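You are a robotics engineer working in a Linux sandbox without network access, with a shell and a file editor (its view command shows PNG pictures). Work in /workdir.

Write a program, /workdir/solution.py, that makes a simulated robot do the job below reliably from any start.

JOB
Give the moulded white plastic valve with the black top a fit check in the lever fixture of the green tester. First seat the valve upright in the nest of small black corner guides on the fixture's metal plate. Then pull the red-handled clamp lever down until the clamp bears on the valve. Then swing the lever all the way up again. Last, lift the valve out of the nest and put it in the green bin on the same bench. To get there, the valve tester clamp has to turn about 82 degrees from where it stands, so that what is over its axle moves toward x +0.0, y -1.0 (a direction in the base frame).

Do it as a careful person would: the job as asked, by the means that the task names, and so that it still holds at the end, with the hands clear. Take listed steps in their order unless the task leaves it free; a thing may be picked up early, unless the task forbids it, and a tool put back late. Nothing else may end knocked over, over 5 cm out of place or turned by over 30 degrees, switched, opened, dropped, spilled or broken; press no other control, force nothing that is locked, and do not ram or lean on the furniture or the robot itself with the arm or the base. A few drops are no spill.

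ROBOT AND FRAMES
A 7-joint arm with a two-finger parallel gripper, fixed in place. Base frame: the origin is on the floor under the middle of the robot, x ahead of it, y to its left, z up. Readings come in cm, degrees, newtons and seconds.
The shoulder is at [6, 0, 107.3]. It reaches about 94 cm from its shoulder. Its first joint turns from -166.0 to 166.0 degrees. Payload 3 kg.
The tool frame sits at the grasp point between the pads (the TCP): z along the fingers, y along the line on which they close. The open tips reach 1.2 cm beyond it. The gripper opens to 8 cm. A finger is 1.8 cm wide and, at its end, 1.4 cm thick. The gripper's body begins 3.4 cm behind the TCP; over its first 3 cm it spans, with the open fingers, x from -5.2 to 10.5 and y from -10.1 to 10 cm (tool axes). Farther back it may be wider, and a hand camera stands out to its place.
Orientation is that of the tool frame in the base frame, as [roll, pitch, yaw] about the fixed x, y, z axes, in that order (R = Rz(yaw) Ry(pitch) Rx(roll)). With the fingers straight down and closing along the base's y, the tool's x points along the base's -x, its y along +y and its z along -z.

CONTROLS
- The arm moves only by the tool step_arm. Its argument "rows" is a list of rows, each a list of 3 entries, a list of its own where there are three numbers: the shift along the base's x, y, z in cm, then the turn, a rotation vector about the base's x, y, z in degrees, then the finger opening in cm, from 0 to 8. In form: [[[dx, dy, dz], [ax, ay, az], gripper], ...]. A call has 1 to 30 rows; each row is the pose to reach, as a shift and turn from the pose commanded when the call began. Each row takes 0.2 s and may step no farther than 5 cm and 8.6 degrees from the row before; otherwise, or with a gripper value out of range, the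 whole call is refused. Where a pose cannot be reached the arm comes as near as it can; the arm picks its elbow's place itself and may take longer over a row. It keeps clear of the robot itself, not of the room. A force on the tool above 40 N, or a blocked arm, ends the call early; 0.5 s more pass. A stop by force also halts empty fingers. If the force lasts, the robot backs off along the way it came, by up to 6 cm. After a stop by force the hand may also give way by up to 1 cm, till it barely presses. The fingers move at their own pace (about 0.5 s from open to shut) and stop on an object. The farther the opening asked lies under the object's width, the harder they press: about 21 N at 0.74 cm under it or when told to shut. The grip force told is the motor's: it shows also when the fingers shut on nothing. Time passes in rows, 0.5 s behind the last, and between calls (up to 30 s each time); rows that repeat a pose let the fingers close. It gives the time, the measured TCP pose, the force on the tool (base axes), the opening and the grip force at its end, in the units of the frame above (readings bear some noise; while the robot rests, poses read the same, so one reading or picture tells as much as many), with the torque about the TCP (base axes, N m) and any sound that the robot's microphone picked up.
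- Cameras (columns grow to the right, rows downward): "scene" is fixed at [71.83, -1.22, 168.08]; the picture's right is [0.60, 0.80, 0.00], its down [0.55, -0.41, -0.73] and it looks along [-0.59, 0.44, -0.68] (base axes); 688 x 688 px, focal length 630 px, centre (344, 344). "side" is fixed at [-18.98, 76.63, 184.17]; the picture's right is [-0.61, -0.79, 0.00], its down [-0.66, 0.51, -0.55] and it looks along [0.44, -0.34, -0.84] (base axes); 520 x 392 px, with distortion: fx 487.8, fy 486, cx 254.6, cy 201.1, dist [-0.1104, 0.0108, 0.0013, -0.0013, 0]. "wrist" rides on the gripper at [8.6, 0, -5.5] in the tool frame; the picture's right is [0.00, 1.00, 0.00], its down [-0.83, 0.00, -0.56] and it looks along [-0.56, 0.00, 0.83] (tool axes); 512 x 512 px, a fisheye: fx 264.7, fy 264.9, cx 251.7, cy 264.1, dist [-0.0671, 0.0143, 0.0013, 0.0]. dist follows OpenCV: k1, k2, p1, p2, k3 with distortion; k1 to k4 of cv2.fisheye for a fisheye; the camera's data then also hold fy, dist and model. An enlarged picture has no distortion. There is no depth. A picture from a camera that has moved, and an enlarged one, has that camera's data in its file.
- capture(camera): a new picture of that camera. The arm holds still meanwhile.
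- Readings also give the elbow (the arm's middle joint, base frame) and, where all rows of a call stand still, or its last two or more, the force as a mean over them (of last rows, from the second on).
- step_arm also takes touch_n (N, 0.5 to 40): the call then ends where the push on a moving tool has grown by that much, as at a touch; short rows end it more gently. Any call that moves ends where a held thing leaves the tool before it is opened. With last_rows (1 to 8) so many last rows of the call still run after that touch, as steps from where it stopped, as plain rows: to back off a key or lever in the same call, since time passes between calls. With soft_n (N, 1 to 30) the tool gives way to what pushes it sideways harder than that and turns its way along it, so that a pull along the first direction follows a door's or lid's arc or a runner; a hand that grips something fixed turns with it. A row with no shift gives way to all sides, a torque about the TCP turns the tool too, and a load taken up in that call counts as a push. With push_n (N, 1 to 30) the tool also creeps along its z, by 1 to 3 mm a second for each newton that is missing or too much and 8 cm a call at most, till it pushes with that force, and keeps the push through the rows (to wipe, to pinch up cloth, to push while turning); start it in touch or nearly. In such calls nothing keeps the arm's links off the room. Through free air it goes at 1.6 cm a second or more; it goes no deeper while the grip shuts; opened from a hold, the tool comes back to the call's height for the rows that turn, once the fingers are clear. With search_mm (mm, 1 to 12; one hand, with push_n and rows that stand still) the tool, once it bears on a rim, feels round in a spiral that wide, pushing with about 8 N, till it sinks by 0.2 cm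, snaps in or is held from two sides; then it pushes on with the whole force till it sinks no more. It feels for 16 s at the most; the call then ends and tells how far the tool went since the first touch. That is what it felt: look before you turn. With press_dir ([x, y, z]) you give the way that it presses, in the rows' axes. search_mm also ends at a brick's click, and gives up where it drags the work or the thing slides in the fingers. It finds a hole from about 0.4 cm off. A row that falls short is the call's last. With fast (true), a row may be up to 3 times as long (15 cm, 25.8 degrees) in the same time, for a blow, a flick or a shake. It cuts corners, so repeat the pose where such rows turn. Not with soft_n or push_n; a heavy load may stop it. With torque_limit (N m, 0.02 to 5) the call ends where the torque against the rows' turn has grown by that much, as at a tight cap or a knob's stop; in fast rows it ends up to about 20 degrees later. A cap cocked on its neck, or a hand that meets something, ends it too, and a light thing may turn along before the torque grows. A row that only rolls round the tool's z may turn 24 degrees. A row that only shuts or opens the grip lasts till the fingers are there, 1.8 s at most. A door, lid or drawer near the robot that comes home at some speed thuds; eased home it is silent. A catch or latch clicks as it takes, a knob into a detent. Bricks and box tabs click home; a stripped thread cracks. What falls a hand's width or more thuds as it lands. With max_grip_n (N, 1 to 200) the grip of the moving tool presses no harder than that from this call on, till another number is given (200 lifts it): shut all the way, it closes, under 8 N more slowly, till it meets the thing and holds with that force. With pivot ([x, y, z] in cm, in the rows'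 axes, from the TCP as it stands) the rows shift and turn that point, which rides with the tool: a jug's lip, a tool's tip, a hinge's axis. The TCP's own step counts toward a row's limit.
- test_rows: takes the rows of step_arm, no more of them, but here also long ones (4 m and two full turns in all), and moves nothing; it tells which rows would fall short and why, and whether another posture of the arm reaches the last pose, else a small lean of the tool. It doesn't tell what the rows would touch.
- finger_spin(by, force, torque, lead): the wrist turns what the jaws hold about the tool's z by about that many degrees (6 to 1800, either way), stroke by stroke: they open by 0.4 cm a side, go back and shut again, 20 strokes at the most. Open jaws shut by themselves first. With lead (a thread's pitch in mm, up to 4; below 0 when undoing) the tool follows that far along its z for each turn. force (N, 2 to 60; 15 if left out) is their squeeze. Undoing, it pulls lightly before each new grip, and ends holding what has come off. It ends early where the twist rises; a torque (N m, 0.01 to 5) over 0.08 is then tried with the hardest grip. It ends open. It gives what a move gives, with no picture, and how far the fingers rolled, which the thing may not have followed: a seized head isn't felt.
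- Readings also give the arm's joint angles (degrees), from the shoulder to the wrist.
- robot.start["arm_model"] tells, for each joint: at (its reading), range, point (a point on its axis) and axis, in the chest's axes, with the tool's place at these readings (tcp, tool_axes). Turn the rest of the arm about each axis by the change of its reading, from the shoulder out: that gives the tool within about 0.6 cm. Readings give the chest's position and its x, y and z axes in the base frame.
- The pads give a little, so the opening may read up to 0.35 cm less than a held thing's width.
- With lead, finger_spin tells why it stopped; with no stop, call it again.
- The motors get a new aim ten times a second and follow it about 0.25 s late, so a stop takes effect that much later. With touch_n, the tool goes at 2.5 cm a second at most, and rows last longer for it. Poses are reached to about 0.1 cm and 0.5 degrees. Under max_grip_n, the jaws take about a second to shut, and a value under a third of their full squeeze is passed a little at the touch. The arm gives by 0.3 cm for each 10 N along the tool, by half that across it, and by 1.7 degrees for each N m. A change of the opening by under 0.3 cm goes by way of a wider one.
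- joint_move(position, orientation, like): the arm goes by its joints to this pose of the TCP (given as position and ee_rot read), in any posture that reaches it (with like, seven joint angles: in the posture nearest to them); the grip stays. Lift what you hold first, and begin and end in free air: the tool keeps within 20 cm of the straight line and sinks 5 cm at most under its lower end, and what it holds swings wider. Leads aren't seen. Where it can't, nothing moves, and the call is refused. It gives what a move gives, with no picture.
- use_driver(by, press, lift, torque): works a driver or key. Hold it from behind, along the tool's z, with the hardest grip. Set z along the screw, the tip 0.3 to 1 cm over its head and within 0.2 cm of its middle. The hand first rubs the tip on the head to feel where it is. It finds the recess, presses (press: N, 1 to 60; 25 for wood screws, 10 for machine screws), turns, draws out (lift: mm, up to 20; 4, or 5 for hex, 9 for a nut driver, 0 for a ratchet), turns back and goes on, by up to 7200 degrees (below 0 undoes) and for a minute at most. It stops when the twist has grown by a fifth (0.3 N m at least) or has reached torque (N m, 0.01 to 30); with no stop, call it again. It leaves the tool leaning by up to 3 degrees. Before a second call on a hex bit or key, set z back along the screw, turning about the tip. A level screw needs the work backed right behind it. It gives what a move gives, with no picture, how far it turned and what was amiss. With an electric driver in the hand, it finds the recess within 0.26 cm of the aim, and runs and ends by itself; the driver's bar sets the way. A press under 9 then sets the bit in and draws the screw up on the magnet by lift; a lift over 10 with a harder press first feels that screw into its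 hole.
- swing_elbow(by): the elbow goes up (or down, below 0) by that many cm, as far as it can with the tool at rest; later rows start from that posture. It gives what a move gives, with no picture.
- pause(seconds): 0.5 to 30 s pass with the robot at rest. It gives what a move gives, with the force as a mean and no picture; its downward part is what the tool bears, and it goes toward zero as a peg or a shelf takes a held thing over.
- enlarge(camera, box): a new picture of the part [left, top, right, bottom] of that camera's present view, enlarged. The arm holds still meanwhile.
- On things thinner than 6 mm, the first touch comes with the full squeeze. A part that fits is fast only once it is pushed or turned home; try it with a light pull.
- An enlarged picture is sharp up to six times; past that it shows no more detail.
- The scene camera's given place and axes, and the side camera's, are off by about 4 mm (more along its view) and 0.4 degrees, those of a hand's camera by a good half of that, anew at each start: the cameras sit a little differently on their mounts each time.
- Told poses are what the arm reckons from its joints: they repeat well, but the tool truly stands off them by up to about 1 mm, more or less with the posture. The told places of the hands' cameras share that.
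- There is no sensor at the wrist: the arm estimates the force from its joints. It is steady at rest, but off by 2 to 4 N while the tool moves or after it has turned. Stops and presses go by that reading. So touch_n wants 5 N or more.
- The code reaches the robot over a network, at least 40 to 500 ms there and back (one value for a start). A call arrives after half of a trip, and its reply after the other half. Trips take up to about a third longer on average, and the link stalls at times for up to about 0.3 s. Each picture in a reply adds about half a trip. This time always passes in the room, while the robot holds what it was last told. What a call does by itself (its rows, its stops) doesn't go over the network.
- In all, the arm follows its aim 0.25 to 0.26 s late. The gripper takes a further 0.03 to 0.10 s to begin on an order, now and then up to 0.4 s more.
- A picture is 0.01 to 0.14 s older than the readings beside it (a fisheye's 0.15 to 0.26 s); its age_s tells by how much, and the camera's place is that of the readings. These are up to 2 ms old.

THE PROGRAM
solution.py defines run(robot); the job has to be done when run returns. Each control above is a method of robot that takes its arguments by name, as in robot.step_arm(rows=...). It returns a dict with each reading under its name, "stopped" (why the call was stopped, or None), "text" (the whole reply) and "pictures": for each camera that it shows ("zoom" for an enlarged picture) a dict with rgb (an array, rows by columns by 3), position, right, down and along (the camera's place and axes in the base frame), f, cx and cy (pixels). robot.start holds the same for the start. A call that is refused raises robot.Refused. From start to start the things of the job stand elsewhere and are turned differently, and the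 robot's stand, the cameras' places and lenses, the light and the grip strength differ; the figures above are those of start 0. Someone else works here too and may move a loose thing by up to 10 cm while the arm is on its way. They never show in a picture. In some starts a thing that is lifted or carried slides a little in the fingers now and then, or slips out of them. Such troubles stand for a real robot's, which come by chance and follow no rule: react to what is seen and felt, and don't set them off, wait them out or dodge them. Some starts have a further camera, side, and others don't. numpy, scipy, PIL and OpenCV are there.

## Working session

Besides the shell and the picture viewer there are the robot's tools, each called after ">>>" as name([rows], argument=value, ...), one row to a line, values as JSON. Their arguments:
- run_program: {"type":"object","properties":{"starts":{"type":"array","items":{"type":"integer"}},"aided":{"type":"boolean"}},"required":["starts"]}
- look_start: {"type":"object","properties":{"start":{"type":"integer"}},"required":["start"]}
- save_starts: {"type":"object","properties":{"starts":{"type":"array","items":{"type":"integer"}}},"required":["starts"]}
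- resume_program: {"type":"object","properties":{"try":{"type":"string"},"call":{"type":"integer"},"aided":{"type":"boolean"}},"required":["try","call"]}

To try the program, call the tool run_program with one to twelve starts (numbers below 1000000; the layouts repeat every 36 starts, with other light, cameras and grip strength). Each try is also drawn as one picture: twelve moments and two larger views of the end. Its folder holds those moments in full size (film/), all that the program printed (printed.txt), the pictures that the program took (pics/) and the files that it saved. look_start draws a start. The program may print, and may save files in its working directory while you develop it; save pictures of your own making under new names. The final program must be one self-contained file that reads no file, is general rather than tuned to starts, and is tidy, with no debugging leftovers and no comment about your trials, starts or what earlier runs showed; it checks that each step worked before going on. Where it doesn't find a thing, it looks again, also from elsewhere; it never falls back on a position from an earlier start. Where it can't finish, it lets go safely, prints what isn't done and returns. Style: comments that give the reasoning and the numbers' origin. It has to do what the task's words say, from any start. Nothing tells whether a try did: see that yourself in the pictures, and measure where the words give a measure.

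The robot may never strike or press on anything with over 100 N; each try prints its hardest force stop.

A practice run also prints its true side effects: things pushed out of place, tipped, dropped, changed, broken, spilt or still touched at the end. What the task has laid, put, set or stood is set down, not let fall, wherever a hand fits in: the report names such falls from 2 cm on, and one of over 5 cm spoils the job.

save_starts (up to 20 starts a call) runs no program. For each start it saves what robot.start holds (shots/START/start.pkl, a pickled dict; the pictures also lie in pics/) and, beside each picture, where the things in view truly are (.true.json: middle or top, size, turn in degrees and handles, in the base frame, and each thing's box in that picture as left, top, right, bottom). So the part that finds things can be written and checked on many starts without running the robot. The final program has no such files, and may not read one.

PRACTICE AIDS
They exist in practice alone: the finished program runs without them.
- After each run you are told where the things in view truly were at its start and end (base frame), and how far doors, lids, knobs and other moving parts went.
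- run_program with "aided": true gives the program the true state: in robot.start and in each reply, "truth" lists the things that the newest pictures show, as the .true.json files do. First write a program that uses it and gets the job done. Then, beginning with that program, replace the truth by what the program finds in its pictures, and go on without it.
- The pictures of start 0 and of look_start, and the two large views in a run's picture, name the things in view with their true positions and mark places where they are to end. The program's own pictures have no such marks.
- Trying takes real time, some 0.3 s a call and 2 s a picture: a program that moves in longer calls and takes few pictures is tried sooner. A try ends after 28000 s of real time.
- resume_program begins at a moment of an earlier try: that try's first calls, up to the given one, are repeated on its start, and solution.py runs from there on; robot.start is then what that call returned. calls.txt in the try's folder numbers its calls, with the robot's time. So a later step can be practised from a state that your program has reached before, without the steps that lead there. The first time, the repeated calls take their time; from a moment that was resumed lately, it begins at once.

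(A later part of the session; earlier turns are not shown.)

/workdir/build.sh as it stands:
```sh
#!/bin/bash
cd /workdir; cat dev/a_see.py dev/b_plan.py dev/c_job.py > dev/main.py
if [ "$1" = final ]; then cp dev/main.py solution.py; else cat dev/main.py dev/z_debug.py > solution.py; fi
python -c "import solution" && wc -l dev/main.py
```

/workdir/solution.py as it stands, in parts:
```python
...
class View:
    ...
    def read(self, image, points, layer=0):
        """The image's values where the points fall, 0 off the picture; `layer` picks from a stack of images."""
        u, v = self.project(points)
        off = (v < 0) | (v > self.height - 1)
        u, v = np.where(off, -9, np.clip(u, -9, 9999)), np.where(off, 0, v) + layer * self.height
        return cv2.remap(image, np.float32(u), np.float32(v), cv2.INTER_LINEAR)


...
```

View /tmp/v.png

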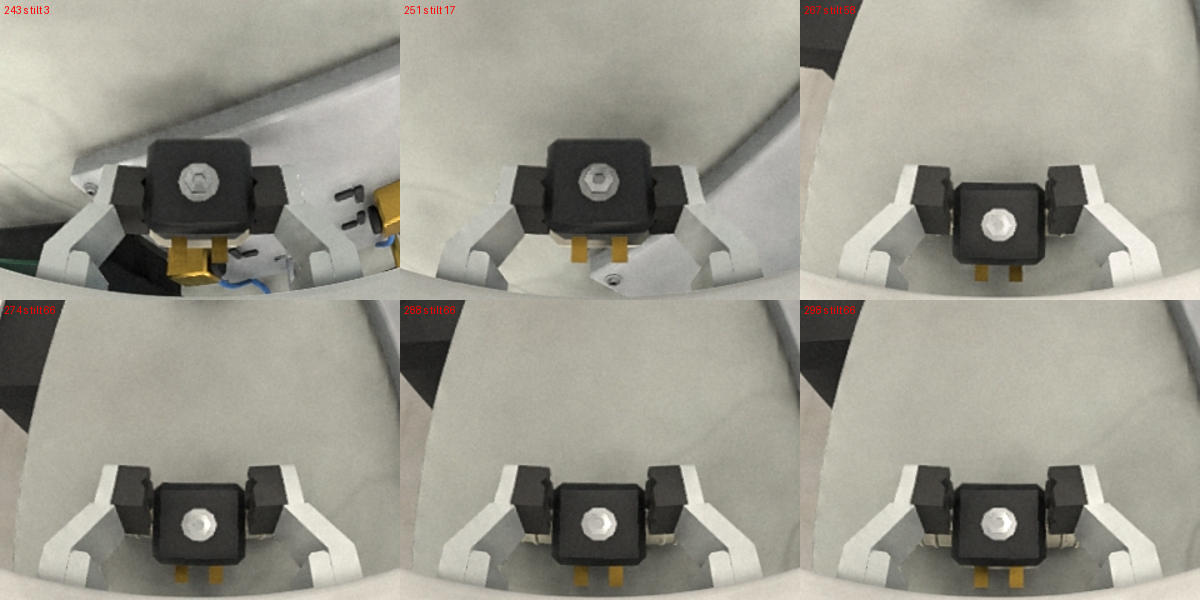

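```bash
cd /workdir && ./build.sh final && wc -l solution.py && awk 'length>120' solution.py && diff dev/final_v1.py solution.py; python -c "import ast;ast.parse(open('/workdir/solution.py').read())"
```

```text
1153 dev/main.py
1153 solution.py
360a361,369
> def sags(tools):
>     """Whether the forearm may touch the bench. Its end reaches 11 round a joint that is 8.8 off the tool's axis at
>     the wrist, on the shoulder's side: so under it, where flat fingers point away from the shoulder."""
>     wrist = (tools @ shift(z=-20.7))[..., :3, 3]
>     outward = (wrist - SHOULDER)[..., :2]
>     away = (tools[..., :2, 2] * outward).sum(axis=-1) / norm(outward, axis=-1)
>     return wrist[..., 2] - 8.8 * away < BENCH_Z + 11
> 
> 
534a544,546
> LAST_RESORT = 100  # more than all other costs of a plan come to
> 
> 
536,537c548,549
<     """The cost of each tool pose at the valve, with the way in to it: for lack of room, and for nearing the limits
<     of the last joint and the elbow."""
---
>     """The cost of each tool pose at the valve, with the way in to it: for lack of room, for nearing the limits
>     of the last joint and the elbow, and for a low forearm."""
541c553
<             + (twists / 100) ** 2 + np.maximum(-110 - twists, 0) / 5)
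---
>             + (twists / 100) ** 2 + np.maximum(-110 - twists, 0) / 5 + LAST_RESORT * sags(tools))
851,853c863,865
<     def choose_grasp(self, places):
<         """The cheapest grasp that has room and is within reach, both at the valve and at one of the places, and
<         the pose in which the hand comes in to it; both in the valve's frame."""
---
>     def choose_grasp(self, places, limit):
>         """The cheapest grasp under the limit that has room and is within reach, both at the valve and at one of the
>         places, and the pose in which the hand comes in to it; both in the valve's frame."""
861c873
<                             for more, place in self.best_places(places, grasp, pick, maps)]
---
>                             for more, place in self.best_places(places, grasp, pick, maps) if cost + more < limit]
950,951c962,963
<         12 cm, with a look after each; False if the valve is lost, or no place is left to go to."""
<         arm = self.arm
---
>         12 cm, with a look after each; False if the valve is lost, or does not get down to any place."""
>         arm, balked = self.arm, False
959c971,972
<                 # The foot meets its support 1.2 below `low`; a touch sooner than that is something else.
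---
>                 # The foot meets its support 1.2 below `low`. At a touch sooner than that, something is in the way or
>                 # the valve has slid down in the fingers; that is worth one more look and try.
964a978,980
>                 if balked:
>                     return False
>                 balked = True
996,997c1012,1013
<             for goal in (places, self.free_places, as_it_lies):
<                 plan = self.choose_grasp(goal())
---
>             for limit, goal in itertools.product((LAST_RESORT, np.inf), (places, self.free_places, as_it_lies)):
>                 plan = self.choose_grasp(goal(), limit)
```

```bash
cd /workdir && sed -n 1,420p solution.py
```

```text
"""Fit check of a solenoid valve in the lever fixture of the green tester.

The program finds things by fitting small coloured models of them to its pictures, keeps a height map of the
bench to plan grasps and routes on, and looks at the outcome of every step before it goes on to the next.

Lengths are cm, angles degrees and forces N. Sizes of things were measured in pictures of them. The "nest frame"
has its origin in the middle of the nest on the plate's top, x toward the tester, y toward the lever's post.
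"""
import itertools
from contextlib import suppress
from functools import partial

import cv2
import numpy as np
from numpy.linalg import inv, norm
from scipy.spatial.transform import Rotation


class Trouble(Exception):
    """The job cannot go on; the text says why."""


# ---------------------------------------------------------------- poses (4 x 4 matrices)
def shift(x=0.0, y=0.0, z=0.0):
    pose = np.eye(4)
    pose[:3, 3] = x, y, z
    return pose


def turn(axes, angles):
    pose = np.eye(4)
    pose[:3, :3] = Rotation.from_euler(axes, angles, degrees=True).as_matrix()
    return pose


def apply(pose, points):
    """Points (N x 3) moved by one pose, or by each of many."""
    return points @ np.swapaxes(pose[..., :3, :3], -1, -2) + pose[..., None, :3, 3]


def between(a, b):
    """The shift and the rotation vector, in base axes, that lead from pose a to pose b."""
    return b[:3, 3] - a[:3, 3], Rotation.from_matrix(b[:3, :3] @ a[:3, :3].T).as_rotvec(degrees=True)


def near(a, b, distance, angle):
    by, rotation = between(a, b)
    return norm(by) <= distance and norm(rotation) <= angle


def moved(pose, by, rotation=(0, 0, 0)):
    """The pose shifted, and turned about its own origin, in base axes (one, or many at once)."""
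    out = pose.copy()
    out[..., :3, 3] += by
    out[..., :3, :3] = Rotation.from_rotvec(rotation, degrees=True).as_matrix() @ pose[..., :3, :3]
    return out


def raised(pose, height):
    return moved(pose, np.multiply.outer(height, (0, 0, 1)))


def wrap(angle, low=-180):
    return (angle - low) % 360 + low


def grid(xs, ys, step):
    return list(itertools.product(np.arange(xs[0], xs[1] + 0.01, step), np.arange(ys[0], ys[1] + 0.01, step)))


def inside(points, box):
    """A box is a (low, high) pair for each axis."""
    low, high = np.transpose(box)
    return np.all((points >= low) & (points <= high), axis=-1)


# ---------------------------------------------------------------- what things look like
# Colours are boxes of logarithmic tones relative to the grey bench, so that exposure and colour cast drop out.
COLOURS = {
    # name:   brightness    yellowness     greenness      softness of the box's edge in the two hues
    "red":   ((-3.0, 1.0), (0.05, 2.00), (-3.0, -0.55), 0.15),
    "brass": ((-2.0, 1.0), (0.40, 2.00), (-0.45, 0.15), 0.15),
    "teal":  ((-1.6, 0.5), (-0.2, 0.04), (0.18, 0.90), 0.04),
    "green": ((-3.5, 1.0), (0.03, 0.70), (0.13, 3.00), 0.03),
    "blue":  ((-3.0, 0.2), (-2.0, -0.28), (0.10, 0.90), 0.15),
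    "black": ((-4.0, -0.55), (-0.2, 0.26), (-0.15, 0.42), 0.06),  # in the bin it takes on some green
    "gloss": ((-4.0, -0.35), (-0.2, 0.16), (-0.15, 0.32), 0.06),  # black that mirrors the ceiling
    "cream": ((-1.0, 1.0), (0.03, 0.22), (-0.12, 0.30), 0.025),
    "paper": ((-0.8, 1.5), (-0.3, 0.30), (-0.25, 0.40), 0.06),
}
GREY = (4.2, 6), (-0.3, 0.3), (-0.2, 0.15), (0, 255)  # what may be bare bench: the raw tones and the top channel


def patches(colour, points, normals, area):
    """Rows of a surface model: a point, its normal times the area it stands for, and its colour's number."""
    normals = np.broadcast_to(normals, points.shape) * area
    return np.c_[points, normals, np.full(len(points), list(COLOURS).index(colour))]


def spread(low, high, step):
    count = max(1, round((high - low) / step))
    return low + (np.arange(count) + 0.5) * (high - low) / count


def block(colour, x, y, z, step, weight=1.0):
    spans, faces = [sorted(x), sorted(y), sorted(z)], []
    for axis, side in itertools.product(range(3), range(2)):
        ticks = [[s[side]] if i == axis else spread(*s, step) for i, s in enumerate(spans)]
        points = np.array(list(itertools.product(*ticks)))
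        area = np.prod([s[1] - s[0] for i, s in enumerate(spans) if i != axis])
        faces.append(patches(colour, points, np.eye(3)[axis] * (2 * side - 1), weight * area / len(points)))
    return np.vstack(faces)


def rod(colour, pose, radius, z, step):
    """A round bar along the z axis of the pose, with both its ends."""
    def ring(r):
        return np.array([[r * np.cos(a), r * np.sin(a), 0] for a in spread(0, 2 * np.pi, step / r)])

    side = np.vstack([ring(radius) + [0, 0, h] for h in spread(*z, step)])
    disc = np.vstack([ring(r) for r in spread(0, radius, step)])
    rows = [patches(colour, side, side * [1, 1, 0] / radius, 2 * np.pi * radius * (z[1] - z[0]) / len(side))]
    rows += [patches(colour, disc + [0, 0, h], [0, 0, way], np.pi * radius ** 2 / len(disc))
             for h, way in zip(z, (-1, 1))]
    rows = np.vstack(rows)
    return np.c_[apply(pose, rows[:, :3]), rows[:, 3:6] @ pose[:3, :3].T, rows[:, 6]]


def painted(rows, **boxes):
    """The surface points within the boxes get the colour that these are named by."""
    for colour in boxes:
        for box in boxes[colour]:
            rows[inside(rows[:, :3], box), 6] = list(COLOURS).index(colour)
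    return rows


class Shape:
    """Coloured surface points. `solids` hide what lies behind them; `blank` boxes are left out (labels, seams)."""

    def __init__(self, parts, solids=(), blank=()):
        rows = np.vstack(parts).astype(np.float32)
        for box in blank:
            rows = rows[~inside(rows[:, :3], box)]
        self.points, self.normals, self.colours = rows[:, :3], rows[:, 3:6], rows[:, 6]
        # A shade smaller than their faces, so that a solid does not hide its own front.
        self.solids = [np.float32(np.transpose(box) + [[0.03], [-0.03]]) for box in solids]


BENCH_Z = 85.0  # the bench's top over the floor
PLATE = 2.0     # the fixture's plate over the bench
BENCH_TOP = (-20, 100), (-37.5, 14)  # in the nest frame

# The valve, about its centre: x along the two hose barbs, z up through the black coil.
FOOT = 3.3
BODY = (-1.93, 1.93), (-1.63, 1.63), (-FOOT, -0.7)
COIL = (-1.55, 1.55), (-1.45, 1.45), (-0.65, 2.8)
BARBS = (-4.2, 4.2), (-0.5, 0.5), (-2.4, -1.4)
LABEL = (-1.2, 1.2), (-1.5, -1.4), (0.45, 1.7)  # on the coil's front; its two brass terminals are on the back
TOP = *COIL[:2], (2.7, 3)
NUT = (-0.55, 0.55), (-0.55, 0.55), (2.7, 3)
VALVE = Shape([block("cream", *BODY, 0.45), painted(block("black", *COIL, 0.4), gloss=[TOP], paper=[LABEL, NUT])]
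              + [rod("cream", shift(z=-1.9) @ turn("y", 90 * side), 0.7, (1.93, 4.2), 0.4) for side in (-1, 1)]
              + [block("brass", (0.4 * side, 0.8 * side), (1.5, 2.35), (1.05, 1.15), 0.4) for side in (-1, 1)],
              solids=[BODY, COIL], blank=[(*COIL[:2], (-0.8, -0.6))])
# Its ways to rest: upright, on its front or back, or on a barb's tip and the coil's edge; each turned all round.
RESTS = np.array([turn("z", yaw) @ turn(axis, tilt) for yaw in range(0, 360, 30)
                  for axis, tilt in (("x", 0), ("x", 90), ("x", -90), ("y", 120), ("y", -120))])

# The fixture, in the nest frame. The lever's angle counts up from the level.
PIVOT = shift(0, 7.5, 8.8)
LEVER_UP = 85.0


def lever(angle):
    """The lever's frame; its handle points along -y."""
    return PIVOT @ turn("x", -angle)


BLOCKS = [((6.5, 9.9), (-1.6, 1.6), (0, 3.3)), ((-9.9, -6.5), (-1.6, 1.6), (0, 3.3))]
GUIDES = [(np.multiply(x, sx), np.multiply(y, sy), (0, 0.4)) for sx in (-1, 1) for sy in (-1, 1)
          for x, y in (((5.0, 5.7), (1.1, 3.2)), ((3.6, 5.0), (2.5, 3.2)))]
HANDLE = Shape([rod("red", turn("x", 90), 1.08, (12.0, 20.3), 0.6)])
# From afar: the red handle, the brass blocks and the tester's lid.
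TESTER = Shape([rod("red", lever(LEVER_UP) @ turn("x", 90), 1.08, (12.0, 20.3), 1.4)]
               + [block("brass", *box, 1.2) for box in BLOCKS]
               + [block("teal", (13.3, 35.7), (-6.5, 10.3), (17.9, 18), 2.5, weight=0.2)])
NEST = Shape([block("black", *box, 0.2) for box in GUIDES] + [block("brass", *box, 0.5, weight=0.3) for box in BLOCKS],
             solids=BLOCKS, blank=[((-6, 6), (-4, 4), (-1, 0.01))])

# The other loose things, about the middle of their feet: a blue hose cuff, and the bin.
CUFF = Shape([rod("blue", np.eye(4), 2.2, (0, 5.5), 0.7)])


def bin_shape():
    """A green box of 14 x 20 x 6 whose rim slopes down to 2.7 at its labelled -y end."""
    box = block("green", (-7, 7), (-10, 10), (0, 6), 1.0)
    # Only its outline tells where it is, so the outermost points of each face are moved right onto the edges.
    for axis, (low, high) in enumerate(((-7, 7), (-10, 10), (0, 6))):
        box[:, axis] = np.interp(box[:, axis], (low + 0.5, high - 0.5), (low, high))
    rim = np.interp(box[:, 1], (-10, -5), (2.7, 6))
    top = box[:, 5] > 0
    sloping = top & (rim < 6)
    box[top, 2] = rim[top]
    box[sloping, 4] = -box[sloping, 5] * (6 - 2.7) / 5
    return Shape([box[box[:, 2] <= rim]], blank=[((-6, 6), (-11, -9.9), (0.3, 2.4))])


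BIN = bin_shape()


# ---------------------------------------------------------------- finding things in pictures
class View:
    """A picture turned into evidence, from -1 to 1, for each colour. Brightness and colour cast are taken from
    the grey pixels: those on the bench, once the `nest` tells where that is. A close view may be given the `tint`
    of a wide one."""

    def __init__(self, picture, nest=None, tint=None):
        self.lens = picture
        self.position = np.array(picture["position"], float)
        self.axes = np.array([picture[k] for k in ("right", "down", "along")], float)
        rgb = cv2.GaussianBlur(picture["rgb"].astype(np.float32), (0, 0), 1.0)
        self.height, self.width = rgb.shape[:2]
        red, green, blue = cv2.split(np.log(rgb + 8))  # the 8 keeps the grain of dark pixels down
        peak = rgb.max(axis=2)
        tones = np.dstack([(red + green + blue) / 3, 0.4 * red + 0.6 * green - blue, green - red, peak])

        # Each pixel's line of sight, leaving out the lens's distortion. A fisheye's corners are black.
        v, u = np.indices(red.shape)
        self.right, self.down = (u - picture["cx"]) / picture["f"], (v - picture["cy"]) / picture["f"]
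        off_axis, fisheye = np.hypot(self.right, self.down) + 1e-6, picture.get("model") == "fisheye"
        lit = on_bench = off_axis < (1 if fisheye else np.inf)
        if nest is not None:
            ahead = off_axis / np.tan(off_axis) if fisheye else np.ones(red.shape)
            rays = np.dstack([self.right, self.down, ahead]) @ self.axes
            ends = self.position + rays * (BENCH_Z - self.position[2]) / np.minimum(rays[..., 2:], -1e-6)
            on_bench = lit & inside(apply(inv(nest), ends)[..., :2], BENCH_TOP)

        grey = inside(tones, GREY)
        sample = tones[next(mask for mask in (grey & on_bench, grey, lit) if mask.mean() > 0.01)]
        unclipped = sample[sample[:, 3] <= max(240, np.percentile(sample[:, 3], 5))]
        self.tint = np.median(unclipped[:, 1:3], axis=0) if tint is None else tint
        tones = tones[..., :3] - np.r_[np.median(sample[:, 0]), self.tint].astype(np.float32)

        self.evidence = {}
        for name, (*box, soft) in COLOURS.items():
            low, high = np.float32(np.transpose(box))
            depth = np.minimum(tones - low, high - tones) / np.float32([0.2, soft, soft])
            self.evidence[name] = np.clip(depth.min(axis=2), -1, 1) * lit
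        # A burnt-out pixel has no hue, and the floor beyond the bench is cream too.
        self.evidence["cream"] = np.minimum(self.evidence["cream"] * np.clip((252 - peak) / 10, 0, 1), on_bench)
        self.stack = np.vstack(list(self.evidence.values()))

    def without_hand(self):
        """The hand camera's view with no evidence on the palm at its bottom and the fingers in its middle."""
        self.stack *= np.tile(self.down < np.where(abs(self.right) < 0.47, -0.07, 0.42), (len(COLOURS), 1))
        return self

    def project(self, points):
        lens, kind = self.lens, points.dtype
        x, y, z = np.moveaxis((points - self.position.astype(kind)) @ self.axes.T.astype(kind), -1, 0)
        k = lens.get("dist")
        if lens.get("model") == "fisheye":
            r = np.hypot(x, y) + 1e-6
            t = np.arctan2(r, z)
            scale = t * (1 + t * t * (k[0] + t * t * (k[1] + t * t * k[2]))) / r
        else:
            z = np.maximum(z, 1e-3)
            scale = 1 / z
            if k is not None:  # the polynomial is held still outside the picture, where it would fold back
                r2 = np.minimum((x * x + y * y) / (z * z), 1.5)
                scale = scale * (1 + r2 * (k[0] + r2 * k[1]))
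        return lens["cx"] + lens["f"] * scale * x - 0.5, lens["cy"] + lens.get("fy", lens["f"]) * scale * y - 0.5

    def read(self, image, points, layer=0):
        """The image's values where the points fall, 0 off the picture; `layer` picks from a stack of images."""
        u, v = self.project(points)
        off = (v < 0) | (v > self.height - 1)
        u, v = np.where(off, -9, np.clip(u, -9, 9999)), np.where(off, 0, v) + layer * self.height
        return cv2.remap(image, np.float32(u), np.float32(v), cv2.INTER_LINEAR)


def agreement(shape, views, poses, penalty=1.0, evenly=False):
    """For each pose, the evidence summed over the shape's outline (its score) and averaged over it (its quality).
    The score is highest where the outline covers all of the right colours and nothing else. `penalty` is the most
    that a point of the wrong colour may count against it: 0 for a thing that may be partly hidden. A near camera
    counts for more than a far one, unless they are to count `evenly`."""
    poses = np.float32(poses)
    if len(poses) > 1000:  # in batches, to spare memory
        return np.hstack([agreement(shape, views, poses[i:i + 1000], penalty, evenly)
                          for i in range(0, len(poses), 1000)])
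    world = apply(poses, shape.points)
    score, size = 0, 1e-9
    for view in views:
        eye = np.einsum("kji,kj->ki", poses[:, :3, :3], np.float32(view.position) - poses[:, :3, 3])
        sight = [eye[:, i, None] - shape.points[:, i] for i in range(3)]
        solid_angle = (np.maximum(sum(s * n for s, n in zip(sight, shape.normals.T)), 0)
                       / sum(s * s for s in sight) ** 1.5)
        for low, high in shape.solids:  # drop the points whose line of sight runs through a solid
            enter, leave = 0, 1
            for i in range(3):
                a, b = ((side[i] - shape.points[:, i]) / (sight[i] + 1e-9) for side in (low, high))
                enter, leave = np.maximum(enter, np.minimum(a, b)), np.minimum(leave, np.maximum(a, b))
            solid_angle *= enter >= leave
        if evenly:
            solid_angle /= solid_angle.sum(axis=1, keepdims=True)
        evidence = np.maximum(view.read(view.stack, world, shape.colours), -penalty)
        score = score + (solid_angle * evidence).sum(axis=1)
        size = size + solid_angle.sum(axis=1)
    return np.array([score, score / size])


def fit(shape, views, guesses, slack, swivel, settle=np.array, axes=np.eye(3), keep=24, rounds=16, **scoring):
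    """The best pose and its quality. The best guesses are shaken, ever more finely, by `slack` along and
    `swivel` about the `axes`; `settle` puts each trial pose on its support."""
    random = np.random.default_rng(0)
    poses = settle(np.array(guesses))
    scores = agreement(shape, views, poses, **scoring)[0]
    for i, scale in enumerate(np.geomspace(1, 0.03, rounds)):
        poses = poses[np.argsort(-scores)[:max(2, round(keep * 0.8 ** i))]]
        tries = max(40, 240 // len(poses))
        noise = random.normal(size=(len(poses), tries, 6)) * np.r_[slack, swivel] * scale
        noise[:, 0] = 0
        noise = noise.reshape(-1, 6)
        family = settle(moved(np.repeat(poses, tries, axis=0), noise[:, :3] @ axes.T, noise[:, 3:] @ axes.T))
        marks = agreement(shape, views, family, **scoring)[0].reshape(len(poses), tries)
        poses, scores = family[np.arange(len(poses)) * tries + marks.argmax(axis=1)], marks.max(axis=1)
    best = poses[scores.argmax()]
    return best, agreement(shape, views, [best], **scoring)[1, 0]


# A thing in plain view has a quality of 0.5 and more; a fit to something else seldom passes 0.3.
SEEN, SURE = 0.3, 0.5


# ---------------------------------------------------------------- the hand, and the room it needs
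SHOULDER = np.array([6.0, 0.0, 107.3])


def hand(lean=0.0):
    """Fingers down and closing along x, the camera on the -y side; the wrist leans that way by `lean`."""
    return turn("x", lean) @ turn("z", 90) @ turn("y", 180)


def bearing(x, y):
    """The turn about z that points the y axis away from the shoulder at this place."""
    return np.degrees(np.arctan2(y, x - SHOULDER[0])) - 90


def twist(tools):
    """The hand's turn against the arm. The last joint allows about -120 to 210, so the count breaks beyond."""
    heading = np.degrees(np.arctan2(-tools[..., 1, 1], -tools[..., 0, 1]))
    return wrap(heading - bearing(tools[..., 0, 3], tools[..., 1, 3]), low=-150)


def cramp(tools):
    """How much nearer than 36 the wrist, 20.7 behind the TCP, is to the shoulder. From there on the arm eases its
    folded elbow by swinging it aside, toward the stand's mast; at about 29 the elbow folds no farther."""
    return np.maximum(36 - norm((tools @ shift(z=-20.7))[..., :3, 3] - SHOULDER, axis=-1), 0)


def sags(tools):
    """Whether the forearm may touch the bench. Its end reaches 11 round a joint that is 8.8 off the tool's axis at
    the wrist, on the shoulder's side: so under it, where flat fingers point away from the shoulder."""
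    wrist = (tools @ shift(z=-20.7))[..., :3, 3]
    outward = (wrist - SHOULDER)[..., :2]
    away = (tools[..., :2, 2] * outward).sum(axis=-1) / norm(outward, axis=-1)
    return wrist[..., 2] - 8.8 * away < BENCH_Z + 11


def blend(a, b, step, angle, length=0):
    """Tool poses from a to b, both included, at most `step` and `angle` apart (and enough for a way of `length`).
    The turn about the vertical goes the way round that the last joint allows, which may be the longer one."""
    swing = twist(b) - twist(a) + wrap(bearing(*b[:2, 3]) - bearing(*a[:2, 3]))
    by, tilt = between(a, moved(b, 0, (0, 0, -swing)))
    count = int(max(norm(by) / step, length / step, (abs(swing) + norm(tilt)) / angle)) + 1
    share = np.linspace(0, 1, count + 1)[:, None]
    return moved(moved(np.repeat(a[None], count + 1, axis=0), share * by, share * tilt), 0, share * (0, 0, swing))


def edges(*boxes):
    """Points at most 1 cm apart on the edges of the boxes."""
    return np.array([point for box in boxes for axis in range(3) for point in itertools.product(
        *(np.linspace(*s, int(abs(s[1] - s[0])) + 2) if i == axis else s for i, s in enumerate(box)))])


OPEN = 6.0  # the coil is 3.2 wide, which leaves 1.4 to either finger
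HAND_HULL = edges(((-0.9, 0.9), (-4.4, 4.4), (-0.7, 1.2)),      # finger tips, opened that far
                  ((-0.9, 0.9), (-5.6, 5.6), (-3.4, -2.2)),     # knuckles
                  ((-3.2, 3.2), (-10.1, 10.1), (-10.0, -3.4)),  # palm
                  ((-5.2, -3.2), (-3.0, 3.0), (-10.0, -4.0)),   # the bulge on its back
                  ((7.0, 10.5), (-2.5, 2.5), (-8.0, -4.5)),     # camera
                  ((-4.5, 4.5), (-4.5, 4.5), (-31.0, -10.0)))   # wrist
VALVE_HULL = edges(BODY, COIL, BARBS)


def load(grasp):
    """The hull of the hand with the valve in it. A grasp is the tool's pose in the valve's frame."""
    return np.vstack([HAND_HULL, apply(inv(grasp), VALVE_HULL)])


# The coil is pinched 1.5 over the valve's centre, so that the fingers stay above the barbs. With a lean of 14 the
# hand's back clears the raised lever at the nest, and the camera still clears the bin's rim. Leans of 44 and -66
# reach both a lying valve and a standing one, so they stand it up. Across the barbs (90, 270) the pads would meet
# the terminals, and a shallow pinch holds less well: both cost extra.
LEAN = 14
GRASPS = [(abs(lean - LEAN) / 12 + 8 * (side % 180 > 0) + 3 * shallow,
           turn("z", side) @ shift(z=1.5) @ hand(lean) @ shift(z=-shallow))
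          for side in (0, 90, 180, 270) for shallow in (0, 0.7, 1.3)
          for lean in (LEAN, 0, -14, 28, -30, 44, -48, -66, -74, 80, -90, 95)]

# Where the wide palm has no room, the hand comes in askew by so much, and the closing pads turn the valve square.
SKEWS = np.array([0, -15, 15, -30, 30])


def serves(grasp, rest):
    """Whether the hand is clear of a flat support on which the valve rests like this."""
    return apply(rest @ grasp, HAND_HULL)[:, 2].min() > apply(rest, VALVE_HULL)[:, 2].min() + MARGINS[-1]


def standoff(tool):
```

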